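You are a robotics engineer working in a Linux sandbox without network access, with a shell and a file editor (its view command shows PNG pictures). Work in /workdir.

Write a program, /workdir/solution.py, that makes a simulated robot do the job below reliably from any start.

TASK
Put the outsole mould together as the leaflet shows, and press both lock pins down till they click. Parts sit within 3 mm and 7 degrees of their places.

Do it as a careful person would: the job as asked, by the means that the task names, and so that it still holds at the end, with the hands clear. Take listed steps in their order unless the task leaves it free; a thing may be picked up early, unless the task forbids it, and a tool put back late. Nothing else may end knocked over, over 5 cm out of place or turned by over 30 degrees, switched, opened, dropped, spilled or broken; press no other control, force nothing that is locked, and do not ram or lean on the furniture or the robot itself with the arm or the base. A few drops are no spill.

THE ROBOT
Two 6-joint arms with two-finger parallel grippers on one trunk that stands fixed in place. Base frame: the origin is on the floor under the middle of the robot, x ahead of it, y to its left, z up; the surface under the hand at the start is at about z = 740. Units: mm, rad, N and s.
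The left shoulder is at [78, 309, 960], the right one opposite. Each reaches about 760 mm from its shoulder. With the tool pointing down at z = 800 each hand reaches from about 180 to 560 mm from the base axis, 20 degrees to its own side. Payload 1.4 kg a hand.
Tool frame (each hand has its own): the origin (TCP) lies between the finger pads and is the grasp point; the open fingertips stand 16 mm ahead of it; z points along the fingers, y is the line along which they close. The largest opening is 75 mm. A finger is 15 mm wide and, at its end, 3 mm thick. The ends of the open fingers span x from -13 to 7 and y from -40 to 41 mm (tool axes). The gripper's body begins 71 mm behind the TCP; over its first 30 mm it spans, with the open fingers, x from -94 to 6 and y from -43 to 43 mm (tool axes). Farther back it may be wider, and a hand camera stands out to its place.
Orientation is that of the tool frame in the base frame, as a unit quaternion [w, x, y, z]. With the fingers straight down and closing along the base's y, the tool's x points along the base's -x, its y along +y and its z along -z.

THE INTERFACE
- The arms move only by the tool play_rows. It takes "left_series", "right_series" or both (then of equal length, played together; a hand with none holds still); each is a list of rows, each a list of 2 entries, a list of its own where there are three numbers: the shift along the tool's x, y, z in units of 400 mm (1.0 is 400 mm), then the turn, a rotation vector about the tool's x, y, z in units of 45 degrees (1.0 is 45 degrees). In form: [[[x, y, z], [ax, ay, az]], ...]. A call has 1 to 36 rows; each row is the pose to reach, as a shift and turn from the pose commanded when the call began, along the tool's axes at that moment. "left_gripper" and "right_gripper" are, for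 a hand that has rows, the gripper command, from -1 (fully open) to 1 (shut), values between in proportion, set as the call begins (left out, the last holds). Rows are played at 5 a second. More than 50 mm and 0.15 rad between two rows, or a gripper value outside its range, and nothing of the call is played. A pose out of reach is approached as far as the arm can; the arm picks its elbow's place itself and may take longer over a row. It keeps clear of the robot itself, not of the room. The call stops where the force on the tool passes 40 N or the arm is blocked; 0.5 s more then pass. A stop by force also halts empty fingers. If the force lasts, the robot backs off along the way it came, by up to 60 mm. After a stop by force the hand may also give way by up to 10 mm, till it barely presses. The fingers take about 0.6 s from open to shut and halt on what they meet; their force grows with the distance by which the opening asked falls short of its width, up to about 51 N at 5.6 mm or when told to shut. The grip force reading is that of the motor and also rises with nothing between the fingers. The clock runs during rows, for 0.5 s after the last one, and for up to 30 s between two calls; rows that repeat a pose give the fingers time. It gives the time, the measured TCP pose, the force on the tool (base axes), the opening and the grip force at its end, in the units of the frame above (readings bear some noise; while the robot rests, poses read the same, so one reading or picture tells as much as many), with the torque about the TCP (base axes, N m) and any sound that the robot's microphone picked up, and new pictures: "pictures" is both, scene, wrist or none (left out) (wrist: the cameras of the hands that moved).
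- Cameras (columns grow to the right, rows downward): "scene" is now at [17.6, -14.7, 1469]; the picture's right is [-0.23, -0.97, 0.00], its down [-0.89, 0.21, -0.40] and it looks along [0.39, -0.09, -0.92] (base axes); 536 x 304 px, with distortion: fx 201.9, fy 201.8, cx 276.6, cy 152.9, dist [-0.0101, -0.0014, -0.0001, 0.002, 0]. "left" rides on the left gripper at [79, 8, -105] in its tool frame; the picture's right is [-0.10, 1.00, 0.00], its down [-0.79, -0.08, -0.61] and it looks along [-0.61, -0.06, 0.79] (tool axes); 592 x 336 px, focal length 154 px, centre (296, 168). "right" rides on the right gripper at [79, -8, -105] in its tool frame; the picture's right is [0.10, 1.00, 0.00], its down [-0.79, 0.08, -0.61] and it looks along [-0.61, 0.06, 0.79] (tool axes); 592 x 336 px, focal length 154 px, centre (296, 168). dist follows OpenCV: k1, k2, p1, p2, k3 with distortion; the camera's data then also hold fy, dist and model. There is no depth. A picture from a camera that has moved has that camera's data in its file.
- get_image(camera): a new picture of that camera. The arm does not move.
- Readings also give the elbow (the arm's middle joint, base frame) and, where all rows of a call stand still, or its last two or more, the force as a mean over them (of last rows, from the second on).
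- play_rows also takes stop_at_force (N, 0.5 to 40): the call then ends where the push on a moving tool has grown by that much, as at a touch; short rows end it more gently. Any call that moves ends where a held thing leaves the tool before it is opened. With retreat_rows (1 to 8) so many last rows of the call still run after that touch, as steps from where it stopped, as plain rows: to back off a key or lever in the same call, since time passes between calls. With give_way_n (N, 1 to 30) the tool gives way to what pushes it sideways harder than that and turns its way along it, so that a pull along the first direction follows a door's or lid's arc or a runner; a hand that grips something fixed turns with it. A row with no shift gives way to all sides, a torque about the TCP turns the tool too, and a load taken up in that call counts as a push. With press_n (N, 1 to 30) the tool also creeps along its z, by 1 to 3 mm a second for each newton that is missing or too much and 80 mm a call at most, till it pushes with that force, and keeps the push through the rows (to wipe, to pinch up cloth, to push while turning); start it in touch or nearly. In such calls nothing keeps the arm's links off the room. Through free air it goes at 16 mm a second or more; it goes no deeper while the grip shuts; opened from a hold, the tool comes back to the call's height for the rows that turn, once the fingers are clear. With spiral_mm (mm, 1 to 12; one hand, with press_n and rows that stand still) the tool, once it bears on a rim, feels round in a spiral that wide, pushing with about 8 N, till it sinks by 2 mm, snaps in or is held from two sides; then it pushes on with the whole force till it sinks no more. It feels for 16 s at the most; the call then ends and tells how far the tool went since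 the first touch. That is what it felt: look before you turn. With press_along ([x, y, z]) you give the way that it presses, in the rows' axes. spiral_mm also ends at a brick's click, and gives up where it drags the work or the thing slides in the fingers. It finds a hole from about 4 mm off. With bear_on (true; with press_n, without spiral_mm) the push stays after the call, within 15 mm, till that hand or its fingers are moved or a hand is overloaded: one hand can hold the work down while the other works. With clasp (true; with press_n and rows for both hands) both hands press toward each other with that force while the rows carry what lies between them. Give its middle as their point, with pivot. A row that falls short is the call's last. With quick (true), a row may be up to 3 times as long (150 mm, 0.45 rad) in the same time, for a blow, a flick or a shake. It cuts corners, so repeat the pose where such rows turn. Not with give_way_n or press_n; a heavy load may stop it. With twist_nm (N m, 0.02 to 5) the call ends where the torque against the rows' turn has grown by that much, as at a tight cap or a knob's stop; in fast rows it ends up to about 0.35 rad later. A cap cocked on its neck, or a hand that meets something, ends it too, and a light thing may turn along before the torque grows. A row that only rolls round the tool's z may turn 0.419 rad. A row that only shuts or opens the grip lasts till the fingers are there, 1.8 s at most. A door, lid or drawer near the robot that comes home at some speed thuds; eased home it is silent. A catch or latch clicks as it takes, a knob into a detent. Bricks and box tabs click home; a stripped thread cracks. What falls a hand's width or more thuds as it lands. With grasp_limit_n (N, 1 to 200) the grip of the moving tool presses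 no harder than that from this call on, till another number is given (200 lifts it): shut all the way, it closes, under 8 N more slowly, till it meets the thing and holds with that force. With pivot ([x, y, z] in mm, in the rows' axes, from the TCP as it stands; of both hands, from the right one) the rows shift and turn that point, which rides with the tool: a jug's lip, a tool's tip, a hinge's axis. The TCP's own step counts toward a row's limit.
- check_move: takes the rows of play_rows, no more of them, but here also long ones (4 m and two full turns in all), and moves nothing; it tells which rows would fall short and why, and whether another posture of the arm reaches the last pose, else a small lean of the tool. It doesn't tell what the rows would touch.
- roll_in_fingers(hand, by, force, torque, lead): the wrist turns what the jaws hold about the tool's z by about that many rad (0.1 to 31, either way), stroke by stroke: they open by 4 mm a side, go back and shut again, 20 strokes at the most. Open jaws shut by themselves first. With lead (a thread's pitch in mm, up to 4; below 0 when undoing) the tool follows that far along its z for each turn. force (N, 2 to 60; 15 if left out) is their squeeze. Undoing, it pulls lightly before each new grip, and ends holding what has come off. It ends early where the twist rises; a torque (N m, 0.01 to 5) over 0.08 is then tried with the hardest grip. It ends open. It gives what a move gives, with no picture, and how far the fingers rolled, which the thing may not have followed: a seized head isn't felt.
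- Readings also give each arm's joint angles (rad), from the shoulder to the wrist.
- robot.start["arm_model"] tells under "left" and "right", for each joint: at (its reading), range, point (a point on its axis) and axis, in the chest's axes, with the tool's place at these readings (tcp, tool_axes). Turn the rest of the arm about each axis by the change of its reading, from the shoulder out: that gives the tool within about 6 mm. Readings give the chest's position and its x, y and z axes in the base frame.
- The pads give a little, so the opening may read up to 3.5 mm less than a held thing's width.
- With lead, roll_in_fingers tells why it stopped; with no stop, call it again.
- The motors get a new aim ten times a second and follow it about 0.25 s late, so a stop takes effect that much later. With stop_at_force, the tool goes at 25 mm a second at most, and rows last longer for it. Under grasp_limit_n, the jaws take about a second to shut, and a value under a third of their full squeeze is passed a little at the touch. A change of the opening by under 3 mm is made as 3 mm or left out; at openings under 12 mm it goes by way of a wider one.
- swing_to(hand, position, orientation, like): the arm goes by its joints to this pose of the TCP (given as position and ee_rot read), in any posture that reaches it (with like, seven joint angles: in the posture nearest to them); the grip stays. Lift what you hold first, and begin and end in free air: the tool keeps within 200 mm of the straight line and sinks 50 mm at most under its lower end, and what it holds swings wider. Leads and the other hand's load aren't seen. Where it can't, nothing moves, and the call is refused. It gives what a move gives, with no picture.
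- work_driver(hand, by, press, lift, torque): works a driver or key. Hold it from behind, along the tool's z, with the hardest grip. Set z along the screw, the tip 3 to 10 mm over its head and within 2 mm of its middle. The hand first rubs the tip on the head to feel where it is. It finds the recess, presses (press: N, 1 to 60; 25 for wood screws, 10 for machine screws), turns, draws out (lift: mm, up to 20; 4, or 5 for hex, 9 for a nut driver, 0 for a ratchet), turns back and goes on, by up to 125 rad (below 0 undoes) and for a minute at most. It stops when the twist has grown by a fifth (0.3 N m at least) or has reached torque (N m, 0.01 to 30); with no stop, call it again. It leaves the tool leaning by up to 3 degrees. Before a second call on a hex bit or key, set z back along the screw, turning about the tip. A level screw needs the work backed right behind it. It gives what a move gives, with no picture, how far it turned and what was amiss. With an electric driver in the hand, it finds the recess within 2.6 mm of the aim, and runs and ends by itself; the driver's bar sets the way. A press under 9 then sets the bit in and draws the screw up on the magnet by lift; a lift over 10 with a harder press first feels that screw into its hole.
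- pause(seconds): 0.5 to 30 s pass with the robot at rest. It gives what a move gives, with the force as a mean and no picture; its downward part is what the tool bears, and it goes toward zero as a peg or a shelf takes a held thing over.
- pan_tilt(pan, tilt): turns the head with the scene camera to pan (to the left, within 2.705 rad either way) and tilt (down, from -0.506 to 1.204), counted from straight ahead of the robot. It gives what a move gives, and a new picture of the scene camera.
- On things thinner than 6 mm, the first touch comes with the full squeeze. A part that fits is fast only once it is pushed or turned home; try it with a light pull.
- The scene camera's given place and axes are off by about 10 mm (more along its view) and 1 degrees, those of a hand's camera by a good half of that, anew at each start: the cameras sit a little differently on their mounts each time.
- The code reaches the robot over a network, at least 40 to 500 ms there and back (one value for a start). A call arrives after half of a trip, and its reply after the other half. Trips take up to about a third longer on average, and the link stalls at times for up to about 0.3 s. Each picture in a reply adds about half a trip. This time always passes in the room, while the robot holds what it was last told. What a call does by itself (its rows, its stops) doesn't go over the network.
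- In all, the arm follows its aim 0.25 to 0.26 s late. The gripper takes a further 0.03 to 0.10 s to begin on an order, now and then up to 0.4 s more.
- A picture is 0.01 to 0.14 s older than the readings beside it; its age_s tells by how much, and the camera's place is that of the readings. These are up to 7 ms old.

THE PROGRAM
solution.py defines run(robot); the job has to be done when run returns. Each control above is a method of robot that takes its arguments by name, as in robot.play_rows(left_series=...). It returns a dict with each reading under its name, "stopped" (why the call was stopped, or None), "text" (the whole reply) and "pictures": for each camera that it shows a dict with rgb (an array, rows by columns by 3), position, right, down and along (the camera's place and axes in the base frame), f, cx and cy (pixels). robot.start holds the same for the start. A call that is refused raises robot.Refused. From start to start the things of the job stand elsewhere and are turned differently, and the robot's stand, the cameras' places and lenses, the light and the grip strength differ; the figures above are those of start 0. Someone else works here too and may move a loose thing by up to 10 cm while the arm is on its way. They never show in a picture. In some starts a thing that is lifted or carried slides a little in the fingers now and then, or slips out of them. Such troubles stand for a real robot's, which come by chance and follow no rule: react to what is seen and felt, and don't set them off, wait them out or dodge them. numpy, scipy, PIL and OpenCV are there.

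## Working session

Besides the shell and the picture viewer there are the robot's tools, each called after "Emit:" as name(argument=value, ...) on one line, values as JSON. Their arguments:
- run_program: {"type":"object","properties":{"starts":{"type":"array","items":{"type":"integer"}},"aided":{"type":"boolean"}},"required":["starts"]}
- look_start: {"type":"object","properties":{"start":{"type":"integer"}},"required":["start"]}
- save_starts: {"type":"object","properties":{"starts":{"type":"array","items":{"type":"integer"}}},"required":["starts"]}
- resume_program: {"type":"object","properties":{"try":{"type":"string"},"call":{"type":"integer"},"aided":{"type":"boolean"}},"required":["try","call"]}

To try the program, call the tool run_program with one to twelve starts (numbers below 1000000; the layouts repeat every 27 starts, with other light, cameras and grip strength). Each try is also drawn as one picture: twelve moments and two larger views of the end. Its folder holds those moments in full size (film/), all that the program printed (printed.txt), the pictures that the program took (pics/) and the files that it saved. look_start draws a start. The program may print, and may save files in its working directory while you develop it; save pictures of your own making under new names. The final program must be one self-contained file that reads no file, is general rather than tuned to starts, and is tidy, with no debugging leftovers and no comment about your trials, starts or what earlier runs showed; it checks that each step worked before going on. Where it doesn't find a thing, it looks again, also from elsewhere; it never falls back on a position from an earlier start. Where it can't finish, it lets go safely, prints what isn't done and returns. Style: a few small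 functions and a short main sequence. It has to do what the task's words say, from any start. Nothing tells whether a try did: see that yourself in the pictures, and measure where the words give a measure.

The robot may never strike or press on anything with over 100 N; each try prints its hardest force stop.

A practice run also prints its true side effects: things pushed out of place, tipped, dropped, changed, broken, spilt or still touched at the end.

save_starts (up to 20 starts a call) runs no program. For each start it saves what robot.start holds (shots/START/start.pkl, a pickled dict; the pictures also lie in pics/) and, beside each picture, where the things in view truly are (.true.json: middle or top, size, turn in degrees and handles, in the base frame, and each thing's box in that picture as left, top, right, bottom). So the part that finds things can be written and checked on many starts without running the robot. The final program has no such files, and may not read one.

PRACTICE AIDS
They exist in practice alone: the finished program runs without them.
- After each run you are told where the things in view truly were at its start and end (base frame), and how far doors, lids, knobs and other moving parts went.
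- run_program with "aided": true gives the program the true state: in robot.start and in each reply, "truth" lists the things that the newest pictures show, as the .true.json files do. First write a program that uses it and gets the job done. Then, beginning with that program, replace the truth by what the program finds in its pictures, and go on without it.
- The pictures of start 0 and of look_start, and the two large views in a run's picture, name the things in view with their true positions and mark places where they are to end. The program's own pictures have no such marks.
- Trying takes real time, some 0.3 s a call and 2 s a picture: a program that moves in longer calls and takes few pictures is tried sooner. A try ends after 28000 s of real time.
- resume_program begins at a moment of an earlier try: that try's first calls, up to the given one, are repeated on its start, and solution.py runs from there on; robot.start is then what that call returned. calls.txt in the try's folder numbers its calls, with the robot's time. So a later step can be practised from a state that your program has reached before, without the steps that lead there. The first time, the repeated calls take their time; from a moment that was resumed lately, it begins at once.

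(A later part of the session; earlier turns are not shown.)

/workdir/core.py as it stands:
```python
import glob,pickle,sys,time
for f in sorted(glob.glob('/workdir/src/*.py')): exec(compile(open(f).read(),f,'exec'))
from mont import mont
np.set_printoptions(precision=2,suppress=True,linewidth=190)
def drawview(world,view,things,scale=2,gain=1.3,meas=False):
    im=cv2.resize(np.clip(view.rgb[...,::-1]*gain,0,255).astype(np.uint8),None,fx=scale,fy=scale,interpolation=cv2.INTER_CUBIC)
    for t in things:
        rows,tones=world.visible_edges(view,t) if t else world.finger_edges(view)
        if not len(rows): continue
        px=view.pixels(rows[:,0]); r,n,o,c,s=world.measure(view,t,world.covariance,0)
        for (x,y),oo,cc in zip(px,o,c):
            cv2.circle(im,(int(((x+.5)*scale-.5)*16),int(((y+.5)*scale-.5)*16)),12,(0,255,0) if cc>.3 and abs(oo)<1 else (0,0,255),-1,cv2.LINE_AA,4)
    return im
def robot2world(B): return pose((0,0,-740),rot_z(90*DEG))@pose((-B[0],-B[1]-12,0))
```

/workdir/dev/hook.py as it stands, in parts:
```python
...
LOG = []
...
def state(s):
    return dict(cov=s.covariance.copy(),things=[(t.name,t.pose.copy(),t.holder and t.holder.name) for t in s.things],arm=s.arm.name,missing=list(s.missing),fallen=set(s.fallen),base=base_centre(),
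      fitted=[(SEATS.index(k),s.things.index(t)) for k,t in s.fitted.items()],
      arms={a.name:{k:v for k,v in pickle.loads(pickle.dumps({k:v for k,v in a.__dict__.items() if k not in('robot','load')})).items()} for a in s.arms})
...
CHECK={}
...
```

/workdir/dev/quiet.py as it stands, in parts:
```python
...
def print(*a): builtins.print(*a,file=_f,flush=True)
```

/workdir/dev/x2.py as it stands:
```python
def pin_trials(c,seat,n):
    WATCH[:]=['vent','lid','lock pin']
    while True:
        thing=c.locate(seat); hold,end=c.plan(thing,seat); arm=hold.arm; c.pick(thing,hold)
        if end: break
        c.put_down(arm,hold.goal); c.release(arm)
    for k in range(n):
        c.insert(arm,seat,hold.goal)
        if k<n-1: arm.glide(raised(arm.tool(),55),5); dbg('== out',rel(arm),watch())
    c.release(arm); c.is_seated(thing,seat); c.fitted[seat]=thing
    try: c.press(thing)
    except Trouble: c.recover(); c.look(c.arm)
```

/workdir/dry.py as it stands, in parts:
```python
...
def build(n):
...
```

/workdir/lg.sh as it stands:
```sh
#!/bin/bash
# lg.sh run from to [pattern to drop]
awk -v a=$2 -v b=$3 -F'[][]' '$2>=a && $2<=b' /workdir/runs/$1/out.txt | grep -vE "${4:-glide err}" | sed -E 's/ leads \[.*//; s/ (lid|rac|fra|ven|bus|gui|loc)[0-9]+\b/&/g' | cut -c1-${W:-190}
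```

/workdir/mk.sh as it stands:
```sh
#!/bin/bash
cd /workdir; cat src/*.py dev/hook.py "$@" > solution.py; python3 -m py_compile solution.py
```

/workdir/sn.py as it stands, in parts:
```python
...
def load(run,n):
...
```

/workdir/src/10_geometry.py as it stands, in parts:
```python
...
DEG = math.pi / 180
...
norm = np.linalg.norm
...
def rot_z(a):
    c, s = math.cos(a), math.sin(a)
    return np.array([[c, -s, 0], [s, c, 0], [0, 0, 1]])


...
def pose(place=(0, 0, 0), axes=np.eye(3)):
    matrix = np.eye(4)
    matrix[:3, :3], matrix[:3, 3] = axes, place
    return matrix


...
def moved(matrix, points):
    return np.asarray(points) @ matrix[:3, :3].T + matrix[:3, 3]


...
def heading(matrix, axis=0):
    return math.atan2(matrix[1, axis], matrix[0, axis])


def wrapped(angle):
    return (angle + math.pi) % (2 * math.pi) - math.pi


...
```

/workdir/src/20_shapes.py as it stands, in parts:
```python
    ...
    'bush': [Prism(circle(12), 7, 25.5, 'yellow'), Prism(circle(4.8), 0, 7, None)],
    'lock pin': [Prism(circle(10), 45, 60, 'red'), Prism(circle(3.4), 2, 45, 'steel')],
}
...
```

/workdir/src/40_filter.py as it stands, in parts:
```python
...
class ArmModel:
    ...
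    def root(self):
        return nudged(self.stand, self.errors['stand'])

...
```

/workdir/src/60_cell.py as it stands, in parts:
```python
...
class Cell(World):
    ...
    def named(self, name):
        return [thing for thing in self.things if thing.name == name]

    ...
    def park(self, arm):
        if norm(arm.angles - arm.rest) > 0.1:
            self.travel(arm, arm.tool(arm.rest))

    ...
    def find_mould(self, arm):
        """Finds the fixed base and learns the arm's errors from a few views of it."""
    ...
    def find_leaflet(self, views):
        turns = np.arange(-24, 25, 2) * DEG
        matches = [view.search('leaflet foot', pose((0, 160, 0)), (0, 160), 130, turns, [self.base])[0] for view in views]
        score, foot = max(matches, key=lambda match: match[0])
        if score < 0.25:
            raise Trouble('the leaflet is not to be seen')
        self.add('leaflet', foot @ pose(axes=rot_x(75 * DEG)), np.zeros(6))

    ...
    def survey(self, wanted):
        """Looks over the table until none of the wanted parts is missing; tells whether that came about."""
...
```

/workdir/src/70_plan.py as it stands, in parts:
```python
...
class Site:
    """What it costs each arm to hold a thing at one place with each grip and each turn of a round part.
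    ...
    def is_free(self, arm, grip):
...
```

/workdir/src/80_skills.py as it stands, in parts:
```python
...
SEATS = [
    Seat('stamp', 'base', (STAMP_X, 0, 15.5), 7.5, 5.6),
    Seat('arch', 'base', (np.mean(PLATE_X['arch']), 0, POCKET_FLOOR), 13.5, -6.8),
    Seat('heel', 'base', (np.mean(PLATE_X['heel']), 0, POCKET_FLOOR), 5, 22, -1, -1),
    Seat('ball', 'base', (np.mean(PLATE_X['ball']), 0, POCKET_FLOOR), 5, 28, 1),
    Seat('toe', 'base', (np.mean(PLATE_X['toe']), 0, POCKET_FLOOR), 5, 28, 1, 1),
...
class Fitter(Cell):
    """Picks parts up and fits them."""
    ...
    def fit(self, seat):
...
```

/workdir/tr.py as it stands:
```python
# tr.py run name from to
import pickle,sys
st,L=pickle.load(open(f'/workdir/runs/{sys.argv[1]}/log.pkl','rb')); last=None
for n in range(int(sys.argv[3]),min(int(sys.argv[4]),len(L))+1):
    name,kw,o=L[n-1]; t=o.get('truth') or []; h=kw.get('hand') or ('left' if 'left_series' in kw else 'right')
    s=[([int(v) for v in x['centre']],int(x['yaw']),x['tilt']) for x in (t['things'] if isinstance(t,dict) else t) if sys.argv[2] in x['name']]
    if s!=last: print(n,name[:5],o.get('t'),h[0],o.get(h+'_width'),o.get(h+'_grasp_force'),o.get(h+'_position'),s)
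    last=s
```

```bash
cd /workdir; W=260 ./lg.sh 030_start1 34 90 'XX' | sed -E 's/ up \[/ u[/; s/glide err/g/; s/lock pin/L/; s/ inn .*\|//' | cut -c1-250; grep KEYS runs/030_start1/out.txt | cut -c1-600
```

```text
[34]  grip 0 moved [-0.7 2.1 -0.2] w 18.5 T [9.4 -213.8 18.9]
[35] look r [9. -214. 19.] L [-45.9 -247.4 9.9] u[49.5 28.9] yaw -58.3 err [-0.5 -3.8 -0.1]
[36]  g [-0.1 -0.7 0.7] [-0.3 -0.1 0. ] F [0.8 1.9 -1.8] L [-46. -248.1 40.8] u[49.5 28.9] yaw -64.7 err [-0.5 -4.5 0.7]
[37] look r [10. -215. 50.] L [-45.2 -248.6 41. ] u[49.3 29.3] yaw -44.8 err [0.1 -4.8 1. ]
[37] == feel L [-0.3 1. ] 4 0 goal [120.3 -0.5 33.3]
[39] look r [115. -6. 154.] L [113.6 -0.7 88.8] u[-0.6 2.6] yaw 105.4 err [0.9 1.8 -0.2]
[39] == slid [-4.4 1.5 4.2] [-0.5 -6.3 0.3] L [110.7 4.6 89.1] u[1.9 -3. ] yaw 105.7 err [-0.6 4. 0.1]
[40]  g [-3. 2.2 4.8] [0.9 0.7 0.3] F [-0.3 -5.8 0.2] L [117.1 0.8 76.4] u[-0.4 2. ] yaw 105.5 err [-0.5 2.9 -0.7]
[42] look r [118. -4. 142.] L [116.1 1.1 76.5] u[-0.2 1.7] yaw 105.5 err [-1.3 3. -0.5]
[43]  g [-3.4 3. 3.6] [1. 0.7 0.4] F [-1.5 0.7 2.3] L [116.6 1.6 65.2] u[-0.3 1.9] yaw 105.5 err [-0.9 3.7 -1.8]
[44]  g [-3. 2.7 3.3] [0.9 0.6 0.3] F [-0.8 0.6 1.2] L [117. 1.2 64.9] u[-0.4 2. ] yaw 105.4 err [-0.5 3.3 -1.1]
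[45]  g [-3. 2.7 3.3] [0.9 0.6 0.3] F [-1.5 0.2 1.5] L [117. 1.2 64.9] u[-0.4 2. ] yaw 105.4 err [-0.5 3.3 -1.1]
[46]  g [-3. 2.5 2.4] [0.8 0.6 0.3] F [-1. -1.3 0.7] L [117.1 0.9 63.9] u[-0.4 2.1] yaw 105.4 err [-0.4 3.1 -2.1]
[47] look r [118. -4. 130.] L [116.1 1.1 65.3] u[-0.2 2. ] yaw 105.4 err [-1.4 3.2 -0.7]
[48]  g [-4.1 3.2 3.7] [0.9 0.8 0.5] F [-0.3 -3.8 0.1] L [115.8 1.7 65.3] u[-0.3 2. ] yaw 105.6 err [-1.7 3.8 1.2]
[49]  g [-3.9 2.3 2. ] [0.6 0.7 0.5] F [-1.9 -1.9 1.2] L [116. 0.5 63.5] u[-0.3 2.3] yaw 105.6 err [-1.5 2.7 -0.5]
[50]  g [-4. 2.5 2.1] [0.7 0.8 0.5] F [-1.6 2.9 1.1] L [115.9 0.7 63.7] u[-0.3 2.2] yaw 105.6 err [-1.5 3. 0.6]
[51]  g [-4. 2.4 2.8] [0.7 0.8 0.5] F [-2.6 2.2 -1.3] L [115.9 0.7 64.3] u[-0.3 2.2] yaw 105.6 err [-1.5 2.9 1.3]
[52] look r [118. -5. 129.] L [116.5 -0.1 63.5] u[-0.3 2.3] yaw 105.5 err [-1. 3.2 0.5]
[53]  urge lag [-2.1 -3.5 -10.1] [-1.3 0.3 0.5] F [-0.7 -3. -0.1] L [117.6 -4.6 46.4] u[-0.8 4.2] yaw 105.6 err [-1.2 1.7 -1.7] lid[547 -88 810]t10 vent[534 -63 809]t88 vent[509 25 775]t90 pin[543 -208 819]t11
[54]  urge lag [-2.4 -8.4 -15.5] [-2.5 -0. 0.6] F [-2.7 2.5 2.1] L [117.8 -11.8 37.5] u[-0.1 1.9] yaw 105.7 err [-0.5 2.3 -0.6] lid[542 -88 811]t8 vent[530 -63 808]t85 vent[509 25 775]t90 pin[534 -208 809]t8
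[56] look r [119. -15. 103.] L [117.1 -9.8 37.9] u[0.2 1.4] yaw 106.0 err [-1.1 3.9 -0.2]
[56] == sunk False [-3.2 -9.3 4.6] true err [-1.1 3.9 -0.2] yaw -53 tilt 8
[57]  g [-1.1 -1.2 -2. ] [-0.6 0.2 0.2] F [-0.1 -1. -2.6] L [115.7 -11.7 64.2] u[0.4 1.9] yaw 106.2 err [-0.4 4.4 0.2]
[57] == feel L [0.3 -1. ] 4 0 goal [120.2 -0.6 33.3]
[58]  g [-3.8 -3. -1.7] [-0.6 0.3 0.7] F [-2.5 4.5 -2.7] L [115.4 -2.3 69.7] u[1.3 -3.4] yaw 105.7 err [-1.2 4.9 0.7]
[60] look r [119. -14. 133.] L [115.5 -3.2 69. ] u[1.3 -3.2] yaw 105.8 err [-1.1 4.1 -0.1]
[61]  g [-2.4 0.4 -0. ] [-0. 0.4 0.4] F [-1.5 -0.3 1.7] L [116.8 1.7 61.5] u[1.3 -4. ] yaw 105.5 err [0.2 3.6 0.4]
[62]  g [-2.4 1.1 1.2] [0.3 0.3 0.5] F [-1.5 4.1 -1.1] L [116.9 2.9 62.8] u[1.2 -4.3] yaw 105.6 err [0.2 4.6 1.7]
[63]  g [-2.4 -0.9 0.6] [0.1 0.5 0.5] F [-2.6 4.4 -1.4] L [116.6 0.5 62.1] u[1.4 -4. ] yaw 105.5 err [-0.9 3.4 1.1]
[64]  g [-2.3 -1.2 -0.9] [-0.1 0.4 0.5] F [-1.7 -4.1 -0.2] L [116.9 0.1 60.6] u[1.3 -3.9] yaw 105.6 err [-0.7 3. -0.5]
[65] look r [120. -11. 125.] L [116.2 0.7 60.8] u[1.4 -3.8] yaw 105.8 err [-1.3 3.7 -0.3]
[66]  g [-2.7 -0.9 -0.4] [-0.3 0.5 0.7] F [-2.6 2. -3.6] L [116.3 0.1 61.1] u[1.4 -3.7] yaw 105.8 err [-1.2 4.1 0. ]
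[67]  g [-2.8 -0.6 -0.1] [-0.2 0.5 0.7] F [-2.6 2.8 -1.4] L [116.2 0.5 61.4] u[1.4 -3.8] yaw 105.8 err [-1.3 4.5 0.3]
[68]  g [-2.8 -0.6 -0.1] [-0.2 0.5 0.7] F [-1.8 2.4 -2.2] L [116.2 0.5 61.4] u[1.4 -3.8] yaw 105.8 err [-1.3 4.5 0.3]
[69]  g [-2.8 -0.3 -0.2] [0.2 0.5 0.7] F [-2.1 2.8 -1.8] L [116.1 1.2 61.3] u[1.5 -4.2] yaw 105.8 err [-1.4 4. 0.2]
[70] look r [120. -10. 125.] L [116.5 1.1 60.6] u[1.5 -4. ] yaw 105.8 err [-1.1 3.9 -0.5]
[71]  urge lag [-3. 0.4 -3.8] [0.1 0.6 0.6] F [-2.9 5.8 -0.7] L [116.6 -1. 52.7] u[1.6 -4.1] yaw 105.7 err [-0.8 2.8 -1.4] lid[545 -88 811]t9 vent[532 -63 808]t87 vent[509 25 775]t90 pin[541 -208 825]t2
[72]  urge lag [-1.6 -2.2 -7.8] [-1. 0.2 0.4] F [-0.8 2.1 2.4] L [118.4 -3.9 45.3] u[0.1 0.4] yaw 105.5 err [0.2 3.3 -1.7] lid[545 -88 811]t8 vent[532 -63 808]t86 vent[509 25 775]t90 pin[540 -208 818]t7
[73]  urge lag [-0.2 -0.4 -2.6] [-0.1 -0.1 0.2] F [-1.7 1.4 4.4] L [120.2 -1.1 30.8] u[-0.2 -0.5] yaw 105.3 err [0.8 2.7 -2.2] lid[548 -89 811]t10 vent[535 -64 810]t90 vent[509 25 775]t90 pin[543 -209 804]t6
[75] look r [121. -9. 98.] L [119.6 -1.3 33. ] u[-0. -0.6] yaw 105.9 err [0.2 2.4 0. ]
[75] == sunk True [-0.7 -0.7 -0.3] true err [0.2 2.4 0. ] yaw -54 tilt 6
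[76]  g [-0.6 -3. -2.2] [-0.5 0.2 0.2] F [-0.2 -0.4 -2.8] L [118.8 -4.8 85.8] u[0.1 -0.1] yaw 106.1 err [-1.5 2.1 -0.2]
[76] == out L [118.8 -4.8 85.8] u[0.1 -0.1] yaw 106.1 err [-1.5 2.1 -0.2] lid[548 -89 811]t10 vent[535 -64 810]t90 vent[509 25 775]t90 pin[540 -210 857]t6
[76] == feel L [-0.3 1. ] 4 0 goal [120.2 -0.6 33.3]
[77]  g [1.9 1.8 2.8] [0.5 -0.1 -0.3] F [1.7 -4.7 -1. ] L [122.7 -0.2 74.4] u[-1.1 2.4] yaw 104.8 err [-2.2 2.1 -0.6]
[79] look r [124. -3. 139.] L [123.7 1.3 73.9] u[-1.5 2.1] yaw 104.0 err [-1.4 3.5 -1.2]
[80]  g [-0.8 7. 10.1] [2. -0. 0.2] F [-0.2 -0.8 2.7] L [120. 6.6 71.8] u[-1. 1.] yaw 105.3 err [-0.9 3.1 -2.2]
[81]  g [-1.1 6.6 9.7] [1.9 0.1 0.2] F [0.2 0.9 4.4] L [119.5 6.2 71.4] u[-0.9 1. ] yaw 105.3 err [-1.3 2.8 -2.6]
[82]  g [-1.2 7. 9.7] [2.1 0.3 0.2] F [-0.5 -0.4 4.9] L [119.3 6.7 71.4] u[-0.8 0.9] yaw 105.2 err [-1.4 2.2 -1.6]
[83]  g [-1.4 7.4 9.7] [2.2 0.3 0.1] F [-0. -0.1 5.2] L [119. 7.3 71.4] u[-0.7 0.8] yaw 105.2 err [-1.7 2.7 -1.6]
[84] look r [120. 2. 136.] L [119.2 8.2 71. ] u[-0.8 0.5] yaw 105.1 err [-1.5 3.5 -2. ]
[85]  g [-1.3 8.6 9.5] [2.6 0.4 -0.1] F [0.2 -2.4 3.6] L [119. 8.9 71.2] u[-0.6 0.3] yaw 105.0 err [-1.7 4.1 -1.8]
[86] look r [120. 3. 135.] L [118.8 9.2 70.3] u[-0.6 0.2] yaw 105.2 err [-1.8 4.4 -2.7]
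[86] TROUBLE something is in the way of the right hand
[86]  ~^^^^^^^^^^^^^^
[1] KEYS {'t', 'left_wrist_force', 'left_torque', 'truth', 'chest axes', 'right_grasp_force', 'text', 'left_position', 'right_torque', 'left_width', 'right_ee_rot', 'right_width', "left joints allow a turn about the tool's z of", 'head pan, tilt', 'pictures', 'right_position', 'right_wrist_force', 'right_joint angles', 'left_ee_rot', 'left_grasp_force', 'stopped', 'chest position', 'right_elbow', 'left_elbow', 'left_joint angles'}
[2] KEYS {'right_mean force', 'left_mean force'}
[28] KEYS {"right joints allow a turn about the tool's z of"}
```

```bash
cd /workdir && python3 - <<'E'
import pickle
st,L=pickle.load(open('/workdir/runs/030_start1/log.pkl','rb'))
t=st['truth']; t=t['things'] if isinstance(t,dict) else t
print([(x['name'],x['centre'],x['yaw'],x['tilt']) for x in t if 'yaw' in x]); print(st['t'])
E
python3 tr.py 030_start1 "mould frame" 1 86 | cut -c1-150; python3 tr.py 030_start1 "mould lid" 1 60 | cut -c1-150; sed -n '549,552p' runs/029_start1/calls.txt;  sed -n '549,552p' runs/030_start1/calls.txt; ls runs/030_start1/film | head -20
```

```text
[('heel tread plate', [547.0, -38.0, 775.0], -88.0, 0), ('arch tread plate', [548.0, -81.0, 770.0], -90.0, 0), ('ball tread plate', [547.0, -116.0, 770.0], -90.0, 0), ('toe tread plate', [546.0, -149.0, 770.0], -90.0, 0), ('heel filler', [546.0, -38.0, 784.0], -13.0, 10), ('mould frame', [484.0, -113.0, 783.0], -50.0, 8), ('mould lid', [546.0, -88.0, 811.0], -92.0, 10), ('guide pin', [548.0, 4.0, 780.0], -126.0, 2), ('air vent', [533.0, -63.0, 809.0], -140.0, 87), ('guide pin', [546.0, -184.0, 780.0], -59.0, 5), ('air vent', [509.0, 25.0, 775.0], -30.0, 90), ('pouring bush', [548.0, -52.0, 804.0], -108.0, 10), ('lock pin', [342.0, 310.0, 750.0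], 171.0, 90), ('lock pin', [418.0, 282.0, 750.0], -134.0, 90), ('mould leaflet', [808.0, -54.0, 873.0], -103.0, 0)]
1063.1
1 play_ 1068.4 l 75.0 0.0 [477.5, 238.1, 800.7] [([484, -113, 783], -50, 8)]
40 play_ 1152.8 r 18.4 57.6 [545.1, -208.5, 881.6] [([484, -113, 783], -49, 8)]
43 play_ 1156.9 r 18.4 58.2 [545.8, -207.9, 871.0] [([483, -114, 783], -49, 8)]
53 play_ 1171.6 r 18.4 57.6 [543.1, -208.5, 851.5] [([482, -115, 782], -48, 8)]
54 play_ 1174.2 r 18.4 58.5 [532.9, -209.3, 842.4] [([482, -115, 782], -48, 9)]
55 swing 1175.0 r 18.4 58.1 [533.3, -207.9, 843.3] [([482, -115, 782], -48, 8)]
58 play_ 1179.6 r 18.4 58.1 [535.5, -209.1, 874.1] [([482, -115, 783], -48, 8)]
62 play_ 1184.6 r 18.4 58.0 [539.3, -209.6, 866.0] [([482, -116, 782], -48, 8)]
64 play_ 1186.5 r 18.4 58.2 [537.9, -209.8, 865.7] [([481, -116, 782], -48, 8)]
71 play_ 1198.3 r 18.4 58.3 [535.9, -210.1, 858.0] [([481, -116, 782], -47, 9)]
72 play_ 1200.7 r 18.4 57.8 [538.1, -208.3, 851.4] [([480, -116, 782], -47, 9)]
73 play_ 1202.7 r 18.4 58.1 [539.8, -210.1, 836.6] [([481, -116, 783], -47, 8)]
74 swing 1203.5 r 18.4 58.3 [540.5, -208.9, 838.0] [([480, -116, 783], -47, 8)]
76 play_ 1208.5 r 18.4 58.5 [538.5, -210.5, 891.6] [([480, -117, 782], -47, 8)]
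77 play_ 1209.7 r 18.4 58.0 [545.6, -211.1, 879.6] [([480, -117, 783], -47, 8)]
80 play_ 1213.7 r 18.4 57.7 [550.0, -209.4, 877.7] [([480, -117, 783], -46, 7)]
83 play_ 1217.2 r 18.4 58.3 [550.3, -208.9, 876.5] [([480, -117, 784], -46, 6)]
1 play_ 1068.4 l 75.0 0.0 [477.5, 238.1, 800.7] [([546, -88, 811], -92, 10)]
43 play_ 1156.9 r 18.4 58.2 [545.8, -207.9, 871.0] [([547, -88, 810], -91, 10)]
50 play_ 1164.7 r 18.4 58.3 [545.2, -208.5, 868.1] [([547, -88, 810], -92, 10)]
54 play_ 1174.2 r 18.4 58.5 [532.9, -209.3, 842.4] [([542, -88, 811], -93, 8)]
57 play_ 1178.4 r 18.4 58.2 [532.0, -207.2, 869.4] [([540, -88, 811], -95, 8)]
58 play_ 1179.6 r 18.4 58.1 [535.5, -209.1, 874.1] [([542, -88, 811], -93, 8)]
549 1056.0 s play_rows
550 1059.6 s play_rows
551 1060.4 s play_rows
552 1066.6 s play_rows
549 1058.8 s play_rows
550 1062.4 s play_rows
551 1063.1 s play_rows
552 1068.4 s play_rows
00_0s.png
01_39s.png
02_89s.png
03_130s.png
04_196s.png
05_270s.png
06_422s.png
07_586s.png
08_737s.png
09_862s.png
10_1068s.png
11_1221s.png
```

View /workdir/runs/030_start1/film.png

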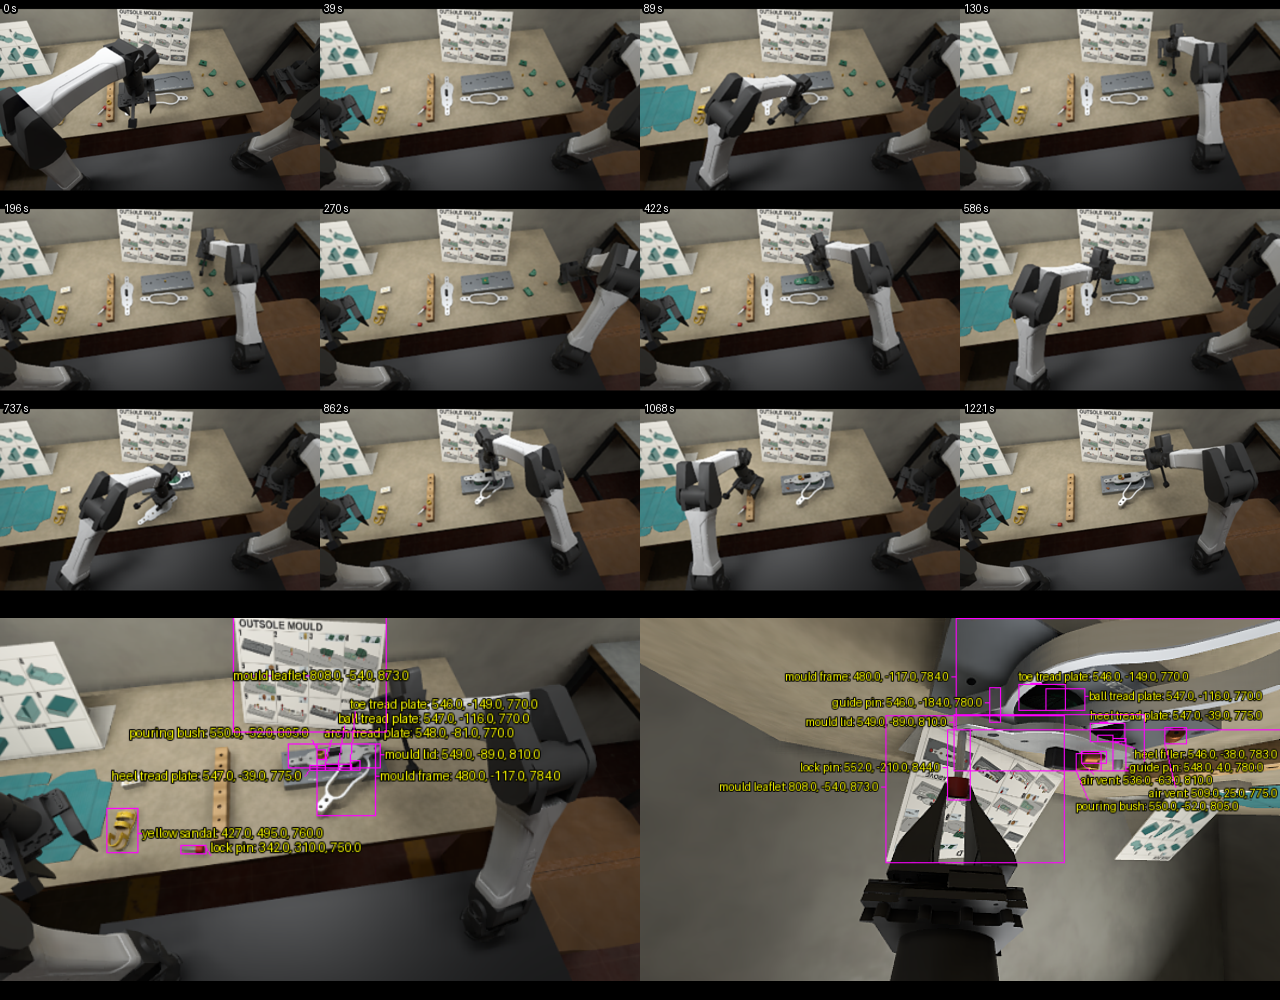

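```bash
cd /workdir && cat > dev/x3.py <<'E'
def main(robot):
    c=Fitter(robot); c.park(c.arms[1]); views=c.find_mould(c.arms[0]); c.find_leaflet(views); c.find_mould(c.arms[1]); c.survey(c.missing)
    for seat in SEATS[6:13]: c.fit(seat)
    for k in (13,14): CHECK[k]=(len(LOG),state(c)); pin_trials(c,SEATS[k],3)
    c.park(c.arm)
E
./mk.sh dev/x2.py dev/x3.py; timeout 500 python3 dry.py "lock pin" 2 3 5 6 | cut -c1-250
```

```text
2 [497 110] loc l45/-45c11 L4/4 q-0.9 | loc l-35/55c9 L4/4 q-0.9
3 [597 -89] loc r45/-45c12 L4/4 | loc **no hand can take the lock pin**
5 [497  60] loc l40/40c10>[ 234 -191] r-35/55c8 L4/4 q-1.1 | loc l45/-45c10 L4/4 q-0.9
6 [547 -39] loc **no hand can take the lock pin** | loc l-5/-5c7>[-325 -246] l-35/55c8 L4/4
```

```bash
cd /workdir && cat > t22.py <<'E'
from dry import *
for n in range(20):
    c,B=build(str(n)); s=''
    for t in c.named('lock pin'):
        S=Site(c,t,t.pose,20,12); ok=np.isfinite(S.costs.min(2)).sum(1); best=[]
        for ai in (0,1):
            b=np.inf
            while True:
                k=S.costs[ai].min(1).argmin(); b=S.costs[ai,k].min()
                if b==np.inf or S.is_free(ai,k): break
            best.append(b)
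        h=moved(t.pose,(0,0,52)); hr=rot_z(-90*DEG)@h+B; ax=rot_z(-90*DEG)@t.pose[:3,2]
        a=c.arms[int(hr[1]>0)]; rad=h-a.root()[:3,3]
        s+=f" | head {np.int32(hr[:2])} r{norm(rad[:2]):.0f} rel {wrapped(heading(t.pose,2)-math.atan2(rad[1],rad[0]))/DEG:.0f} n{ok} c{np.round(best,0)}"
    print(n,np.int32(B[:2]),s,flush=True)
E
python3 t22.py
```

```text
0 [547 -89]  | head [780 124] r741 rel 48 n[0 0] c[inf inf] | head [696 100] r667 rel -10 n[0 6] c[inf  9.]
1 [547 -89]  | head [338 289] r279 rel -97 n[ 24 134] c[inf  2.] | head [433 267] r375 rel -39 n[ 0 48] c[inf inf]
2 [497 110]  | head [259 230] r211 rel -115 n[ 36 126] c[2. 1.] | head [532 291] r472 rel 149 n[ 0 49] c[inf  1.]
3 [597 -89]  | head [373  22] r419 rel -119 n[ 53 109] c[1. 1.] | head [705 304] r646 rel -62 n[0 0] c[inf inf]
4 [547 -89]  | head [488 284] r429 rel 159 n[ 0 54] c[inf  1.] | head [756 200] r704 rel 142 n[0 0] c[inf inf]
5 [497  60]  | head [381 477] r367 rel 163 n[ 0 57] c[inf  1.] | head [649 400] r598 rel 26 n[ 0 15] c[inf  3.]
6 [547 -39]  | head [398 340] r341 rel -95 n[  0 141] c[inf  2.] | head [660 245] r603 rel 89 n[0 0] c[inf inf]
7 [447  10]  | head [426 451] r397 rel -28 n[ 0 45] c[inf  1.] | head [570 429] r527 rel 19 n[ 0 26] c[inf  1.]
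8 [447  10]  | head [473 426] r432 rel -60 n[ 0 77] c[inf  1.] | head [562 145] r526 rel 25 n[ 0 26] c[inf  1.]
9 [547  10]  | head [474 122] r450 rel 121 n[ 11 100] c[inf inf] | head [310 293] r251 rel -129 n[ 24 120] c[4. 1.]
10 [547  10]  | head [603 401] r553 rel -14 n[ 0 21] c[inf  2.] | head [462 406] r416 rel -25 n[ 0 42] c[inf  1.]
11 [547  60]  | head [365 488] r359 rel -117 n[  0 123] c[inf  1.] | head [590 234] r534 rel 7 n[ 0 24] c[inf inf]
12 [547 110]  | head [359 115] r352 rel 12 n[76 48] c[4. 1.] | head [329 272] r271 rel -162 n[ 9 57] c[inf  1.]
13 [447  60]  | head [250 489] r269 rel -122 n[  0 126] c[inf  1.] | head [600 359] r544 rel 102 n[0 0] c[inf inf]
14 [547  60]  | head [752 394] r699 rel 16 n[0 0] c[inf inf] | head [462 452] r430 rel 18 n[ 0 39] c[inf  1.]
15 [547 -39]  | head [531 318] r472 rel -154 n[ 0 48] c[inf inf] | head [330 344] r274 rel 151 n[ 0 66] c[inf  1.]
16 [447 -89]  | head [326 290] r267 rel -1 n[ 0 54] c[inf  1.] | head [571  65] r563 rel 118 n[ 0 71] c[inf  6.]
17 [497 -39]  | head [251 136] r252 rel -134 n[ 68 105] c[2. 1.]
18 [447 -39]  | head [251 116] r265 rel 15 n[138  60] c[2. 1.] | head [553 368] r499 rel -26 n[ 0 30] c[inf  1.]
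19 [547  60]  | head [422 161] r388 rel -160 n[27 60] c[5. 1.] | head [407 346] r350 rel -25 n[ 0 48] c[inf inf]
```

```bash
cd /workdir; ls; wc -l src/*.py dev/*.py; cat mk.sh
```

```text
__pycache__
cal1.py
cal2.py
cal3.py
ch.py
core.py
cr.py
dev
dry.py
ed.py
fing.py
fitbase.py
kin.py
kk.py
lg.sh
mk.sh
mont.py
ortho.py
par.sh
pics
pl.py
rect.py
replay.py
res.py
rp.py
runs
shots
sn.py
solution.py
src
start0
t1.py
t10.py
t11.py
t12.py
t13.py
t14.py
t15.py
t16.py
t17.py
t18.py
t19.py
t2.py
t20.py
t21.py
t22.py
t3.py
t4.py
t5.py
t6.py
t7.py
t8.py
t9.py
tr.py
trk.py
v
   153 src/10_geometry.py
   174 src/20_shapes.py
   193 src/30_vision.py
   273 src/40_filter.py
   159 src/50_arm.py
   229 src/60_cell.py
   125 src/70_plan.py
   320 src/80_skills.py
    32 dev/base0.py
    73 dev/base1.py
    14 dev/e1.py
    25 dev/e2.py
    18 dev/e3.py
     9 dev/e4.py
    13 dev/e5.py
    30 dev/e6.py
    34 dev/e7.py
     4 dev/full.py
   160 dev/hook.py
     2 dev/quiet.py
     4 dev/res.py
    13 dev/x1.py
    12 dev/x2.py
     5 dev/x3.py
  2074 total
#!/bin/bash
cd /workdir; cat src/*.py dev/hook.py "$@" > solution.py; python3 -m py_compile solution.py
```

```bash
cd /workdir; cat src/10_geometry.py src/20_shapes.py
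```

```text
"""Assembles the outsole mould as its leaflet shows and presses both lock pins home.

All places are in the mould's frame: the origin lies on the table under the middle of the base,
x runs from heel to toe, y away from the robot and z up. Units are mm and rad.

The hand cameras are the only measure of place. Known shapes are fitted to the edges in every
picture, and one Kalman filter keeps both the parts' poses and the errors of each arm.
"""
import collections
import contextlib
import functools
import itertools
import math

import cv2
import numpy as np
from scipy.interpolate import CubicSpline
from scipy.spatial.transform import Rotation

DEG = math.pi / 180
UP = np.array([0.0, 0.0, 1.0])
norm = np.linalg.norm


class Trouble(Exception):
    """A step did not work."""


# ---------------------------------------------------------------- geometry

def rot_x(a):
    c, s = math.cos(a), math.sin(a)
    return np.array([[1, 0, 0], [0, c, -s], [0, s, c]])


def rot_y(a):
    c, s = math.cos(a), math.sin(a)
    return np.array([[c, 0, s], [0, 1, 0], [-s, 0, c]])


def rot_z(a):
    c, s = math.cos(a), math.sin(a)
    return np.array([[c, -s, 0], [s, c, 0], [0, 0, 1]])


def rotation(vector):
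    return cv2.Rodrigues(np.array(vector, float))[0]


def rotation_vector(matrix):
    return Rotation.from_matrix(matrix).as_rotvec()


def pose(place=(0, 0, 0), axes=np.eye(3)):
    matrix = np.eye(4)
    matrix[:3, :3], matrix[:3, 3] = axes, place
    return matrix


def inverse(matrix):
    return pose(-matrix[:3, :3].T @ matrix[:3, 3], matrix[:3, :3].T)


def moved(matrix, points):
    return np.asarray(points) @ matrix[:3, :3].T + matrix[:3, 3]


def nudged(matrix, twist):
    """The pose shifted by twist[:3] and turned about its own origin by twist[3:]."""
    return pose(matrix[:3, 3] + twist[:3], rotation(twist[3:]) @ matrix[:3, :3])


def twist_between(start, end):
    return np.r_[end[:3, 3] - start[:3, 3], rotation_vector(end[:3, :3] @ start[:3, :3].T)]


def carried_twist(frame, other):
    """The matrix that gives the twist of another frame which rides on the first."""
    matrix = np.eye(6)
    matrix[:3, 3:] = np.cross(np.eye(3), other[:3, 3] - frame[:3, 3]).T
    return matrix


def raised(matrix, height):
    return pose(UP * height) @ matrix


def heading(matrix, axis=0):
    return math.atan2(matrix[1, axis], matrix[0, axis])


def wrapped(angle):
    return (angle + math.pi) % (2 * math.pi) - math.pi


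def unit(vectors):
    return vectors / np.maximum(norm(vectors, axis=-1, keepdims=True), 1e-9)


def hand_axes(yaw, pitch):
    """Fingers down, closing level, and leaning by pitch towards the heading yaw."""
    return rot_z(yaw) @ rot_y(-pitch) @ np.diag([-1.0, 1.0, -1.0])


# ---------------------------------------------------------------- arm kinematics

JOINTS = [(rot_z, 2, (20, 0, 0)), (rot_y, 1, (0, 0, 264)), (rot_y, 1, (245, 0, 60)),
          (rot_y, 1, (74, 0, 0)), (rot_z, 2, (35.3, 0, 0)), (rot_x, 0, (131, 0, -44))]
FLANGE = rot_y(90 * DEG)
JOINT_LOW = np.array([-1.5, -0.3, -1.15, -1.535, -1.535, -2.059])
JOINT_HIGH = np.array([1.5, 2.059, 1.483, 1.535, 1.535, 2.059])


def chain(angles):
    """The tool's pose from the shoulder, and each joint's axis and a point on it."""
    place, axes, pivots, spindles = np.zeros(3), np.eye(3), [], []
    for angle, (turn, axis, link) in zip(angles, JOINTS):
        pivots.append(place)
        spindles.append(axes[:, axis])
        axes = axes @ turn(angle)
        place = place + axes @ link
    return pose(place, axes @ FLANGE), np.array(spindles), np.array(pivots)


def jacobian(angles):
    tool, spindles, pivots = chain(angles)
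    return np.vstack([np.cross(spindles, tool[:3, 3] - pivots).T, spindles.T])


def joint_angles(tools):
    """The joint angles for tool poses given from the shoulder; the arm is stretched if they are too far."""
    x, y, up = np.moveaxis(tools[..., :3, 3] - tools[..., :3, :3] @ (44, 0, 166.3), -1, 0)
    swing, axes = np.arctan2(y, x), tools[..., :3, :3] @ FLANGE.T
    cos, sin = np.cos(swing)[..., None], np.sin(swing)[..., None]
    ahead, across = cos * axes[..., 0, :] + sin * axes[..., 1, :], cos * axes[..., 1, :] - sin * axes[..., 0, :]
    dip = np.arctan2(-axes[..., 2, 0], ahead[..., 0])
    out, up = np.hypot(x, y) - 20 - 74 * np.cos(dip), up + 74 * np.sin(dip)
    forearm = math.hypot(245, 60)
    cosine = (out ** 2 + up ** 2 - 264 ** 2 - forearm ** 2) / (2 * 264 * forearm)
    bend = np.arccos(np.clip(cosine, -1, 1))
    shoulder = np.arctan2(out, up) - np.arctan2(forearm * np.sin(bend), 264 + forearm * cosine)
    elbow = bend - math.atan2(245, 60)
    return np.stack([swing, shoulder, elbow, dip - shoulder - elbow, np.arcsin(np.clip(across[..., 0], -1, 1)),
                     np.arctan2(-across[..., 2], across[..., 1])], -1)


def gravity_torques(angles):
    """Roughly what the arm's own weight asks of each joint, in N m."""
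    tool, spindles, pivots = chain(angles)
    centres = np.vstack([(pivots[1:4] + pivots[2:5]) / 2, pivots[4], moved(tool, (-35, 0, -90))])
    weights = np.array([14.4, 9.6, 4.6, 3.9, 7.8])[:, None] * -UP / 1000
    return np.array([0] + [np.cross(centres[j - 1:] - pivots[j], weights[j - 1:]).sum(0) @ spindles[j]
                           for j in range(1, 6)])


# ---------------------------------------------------------------- shapes

def circle(radius, x=0.0, y=0.0):
    angles = np.linspace(0, 2 * math.pi, int(12 + 1.5 * radius), endpoint=False)
    radius /= math.cos(angles[1] / 2)
    return np.c_[x + radius * np.cos(angles), y + radius * np.sin(angles)]


def rectangle(length, width, x=0.0, y=0.0):
    return np.array([[-1, -1], [1, -1], [1, 1], [-1, 1]]) * (length / 2, width / 2) + (x, y)


def subdivided(outline, step):
    ends = np.roll(outline, -1, 0)
    return np.vstack([np.linspace(a, b, int(norm(b - a) / step) + 1, endpoint=False)
                      for a, b in zip(outline, ends)])


class Prism:
    """An upright slab: a counter-clockwise outline with holes, between two heights.

    tone names its colour, and shows tells whether its whole silhouette or only its top stands out.
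    """

    def __init__(self, outline, bottom, top, tone, holes=(), shows='silhouette'):
        self.outline = subdivided(outline, 5)
        self.holes = [subdivided(hole[::-1], 5) for hole in holes]
        self.bottom, self.top, self.tone, self.shows = bottom, top, tone, shows
        self.corner = outline.min(0) - 4
        solid = np.zeros(np.ceil((outline.max(0) + 4 - self.corner) * 4).astype(int)[::-1], np.uint8)
        loops = [np.round((loop - self.corner) * 64).astype(np.int32) for loop in [outline, *holes]]
        cv2.fillPoly(solid, loops, 1, shift=4)
        self.volume = solid.sum() / 16 * (top - bottom)
        self.field = (cv2.distanceTransform(1 - solid, cv2.DIST_L2, 5)
                      - cv2.distanceTransform(solid, cv2.DIST_L2, 5)) / 4

    def distance(self, points):
        """How far the points lie outside the slab; below zero inside it."""
        cells = (points[..., :2] - self.corner) * 4
        inside = np.clip(cells, 0, np.array(self.field.shape[::-1]) - 1)
        column, row = np.moveaxis(np.round(inside).astype(int), -1, 0)
        beside = self.field[row, column] + norm(cells - inside, axis=-1) / 4
        over = np.maximum(points[..., 2] - self.top, self.bottom - points[..., 2])
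        return np.where(np.minimum(beside, over) > 0, np.hypot(beside, over), np.maximum(beside, over))

    def hides(self, points, eye):
        """Which of the points this slab hides from the eye."""
        rays = eye - points
        low = np.r_[self.outline.min(0), self.bottom]
        high = np.r_[self.outline.max(0), self.top]
        crossings = (np.array([low, high])[:, None] - points) / np.where(np.abs(rays) < 1e-6, 1e-6, rays)
        enter, leave = np.maximum(crossings.min(0).max(1), 0), np.minimum(crossings.max(0).min(1), 1)
        hidden = enter < leave
        steps = np.linspace(enter[hidden], leave[hidden], 14)[1:-1, :, None]
        hidden[hidden] = (self.distance(points[hidden] + steps * rays[hidden]) < -0.7).any(0)
        return hidden

    def edges(self, eye):
        """Points on the edges that the eye may see, with each edge's direction and outer side."""
        found = []
        for loop in [self.outline] + self.holes * int(eye[2] > self.top):
            ends = np.roll(loop, -1, 0)
            middles, along = (loop + ends) / 2, np.c_[unit(ends - loop), np.zeros(len(loop))]
            outward = np.cross(along, UP)
            facing = ((eye[:2] - middles) * outward[:, :2]).sum(1) > 0
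            top = np.hstack([middles, np.full((len(loop), 1), self.top), along, outward])
            if loop is not self.outline:
                found.append(np.c_[top, np.ones(len(top))])
                continue
            if self.shows == 'top':
                rim = top[np.full(len(top), eye[2] > self.top)]
            else:
                top[:, 8] = 1
                bottom = np.hstack([middles, np.full((len(loop), 1), self.bottom), along, outward - UP])
                corners = np.flatnonzero(facing != np.roll(facing, 1))
                sides = [[*loop[k], z, *UP, *(outward[k] + outward[k - 1])] for k in corners
                         for z in np.arange(self.bottom + 1.5, self.top - 1, 3)]
                rim = np.vstack([top[facing != (eye[2] > self.top)], bottom[facing != (eye[2] < self.bottom)],
                                 np.reshape(sides, (-1, 9))])
            found.append(np.c_[rim, np.zeros(len(rim))])
        return np.vstack(found)


def corner_points(prisms):
    return np.vstack([np.c_[prism.outline, np.full(len(prism.outline), z)]
                      for prism in prisms for z in (prism.bottom, prism.top)])


SOLE = np.array([
    (-75.8, 0), (-74.5, -7.5), (-70, -14.7), (-61.7, -20), (-50, -22.2), (-35, -21.8), (-20, -21.2),
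    (-5, -22.3), (10, -25.8), (25, -29.7), (38, -30.8), (50, -30), (60, -27), (70, -19), (74.7, -10.8),
    (75.8, -3.3), (74.7, 4), (70, 13), (60, 22), (50, 27), (40, 29.5), (30, 30.3), (18.3, 29.7),
    (5, 27.3), (-10, 24.3), (-25, 23), (-35, 22.4), (-45, 22.6), (-55, 21.8), (-63.3, 18.8), (-70, 14.2),
    (-74.2, 7.5)])


def sole(grown):
    """The pocket's outline, grown by a margin."""
    loop = np.vstack([SOLE, SOLE[0]])
    lengths = np.r_[0, np.cumsum(norm(np.diff(loop, axis=0), axis=1))]
    curve = CubicSpline(lengths, loop, bc_type='periodic')
    steps = np.linspace(0, lengths[-1], 110, endpoint=False)
    return curve(steps) + grown * unit(curve(steps, 1))[:, ::-1] * (1, -1)


def cut(outline, start, end):
    """The part of an outline between two values of x."""
    for limit, side in ((start, 1), (end, -1)):
        kept = []
        for a, b in zip(outline, np.roll(outline, -1, 0)):
            if side * (a[0] - limit) >= 0:
                kept.append(a)
            if (a[0] - limit) * (b[0] - limit) < 0:
                kept.append(a + (b - a) * (limit - a[0]) / (b[0] - a[0]))
        outline = np.array(kept)
    return outline


def eared_sole():
    """The outline of frame and lid: the sole with an ear for the pins at each end."""
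    rim, ear = sole(7.4), 12.6
    angles = np.linspace(-90, 90, 11) * DEG
    tip = np.c_[120 + ear * np.cos(angles), ear * np.sin(angles)]
    near = cut(rim[:, ::-1], -99, -ear)[:, ::-1]
    far = cut(rim[:, ::-1], ear, 99)[:, ::-1]
    near, far = np.roll(near, -near[:, 0].argmin(), 0), np.roll(far, -far[:, 0].argmax(), 0)
    return np.vstack([near, tip, far, -tip])


BASE_TOP, POCKET_FLOOR, LID_TOP, RACK_TOP = 28, 23, 58, 34
GUIDE_X, LOCK_X, STAMP_X, BUSH_X, VENT_X = 94.8, 119.9, -10.8, -36.5, (-66.8, 58)
PLATE_X = {'heel': (-75, -30.2), 'arch': (-29.3, 7.3), 'ball': (8.2, 41.6), 'toe': (42.5, 75)}
RACK_SEATS = {'vent': (-129, -95), 'bush': (-55,), 'guide pin': (79, 119)}


def plate(name, holes=()):
    outline = cut(sole(-0.9), *PLATE_X[name])
    return Prism(outline - (np.mean(PLATE_X[name]), 0), 0, 14, 'green', holes)


PIN_HOLES = [circle(radius, side * x) for radius, x in ((5, GUIDE_X), (4, LOCK_X)) for side in (-1, 1)]
LID_HOLES = [circle(5.3, BUSH_X)] + [circle(3.6, x) for x in VENT_X]
SHAPES = {
    'base': [Prism(rectangle(300, 120), POCKET_FLOOR, BASE_TOP, 'pale', PIN_HOLES + [sole(0)], 'top'),
             Prism(rectangle(300, 120), 0, POCKET_FLOOR, None, PIN_HOLES + [circle(6.3, STAMP_X)])],
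    'stamp': [Prism(circle(5.6), 0, 21, 'yellow')],
    'heel': [plate('heel'), Prism(circle(2.4), 16, 24, None), Prism(circle(5), 14, 16, None)],
    'arch': [plate('arch', [circle(6.8)])],
    'ball': [plate('ball')],
    'toe': [plate('toe')],
    'filler': [Prism(circle(12), 0, 10, 'brown', [circle(3.2)])],
    'frame': [Prism(eared_sole(), 0, 22, 'pale', PIN_HOLES + [sole(0)], 'top')],
    'lid': [Prism(eared_sole(), 0, 8, 'pale', PIN_HOLES + LID_HOLES, 'top'),
            Prism(rectangle(36, 12.5, 4.2), 8, 30, 'dark')],
    'rack': [Prism(rectangle(300, 36), 0, RACK_TOP, 'brown', [circle(4, -9), circle(4, 37)])],
    'leaflet foot': [Prism(rectangle(365, 30, y=15), 0, 0.1, 'paper', shows='top')],
    'leaflet': [Prism(rectangle(390, 290, y=145), -20, 0, None)],
    'next workplace': [Prism(rectangle(200, 600), 0, 45, None)],
    'guide pin': [Prism(circle(4.9), 0, 55, 'steel')],
    'vent': [Prism(circle(6.5), 7, 19.5, 'copper'), Prism(circle(3.1), 0, 7, None)],
    'bush': [Prism(circle(12), 7, 25.5, 'yellow'), Prism(circle(4.8), 0, 7, None)],
    'lock pin': [Prism(circle(10), 45, 60, 'red'), Prism(circle(3.4), 2, 45, 'steel')],
}
ROUND = ('stamp', 'filler', 'guide pin', 'vent', 'bush', 'lock pin')


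def rests(name):
    """The ways in which a part may lie on the table, with its most telling prism over the origin."""
    prisms = SHAPES[name]
    radius = prisms[0].outline[0, 0]
    lying = pose((-(prisms[0].bottom + prisms[0].top) / 2, 0, radius), rot_y(90 * DEG))
    return [pose()] * (name not in ('lock pin',)) + [lying] * (name in ROUND and name != 'filler')
```

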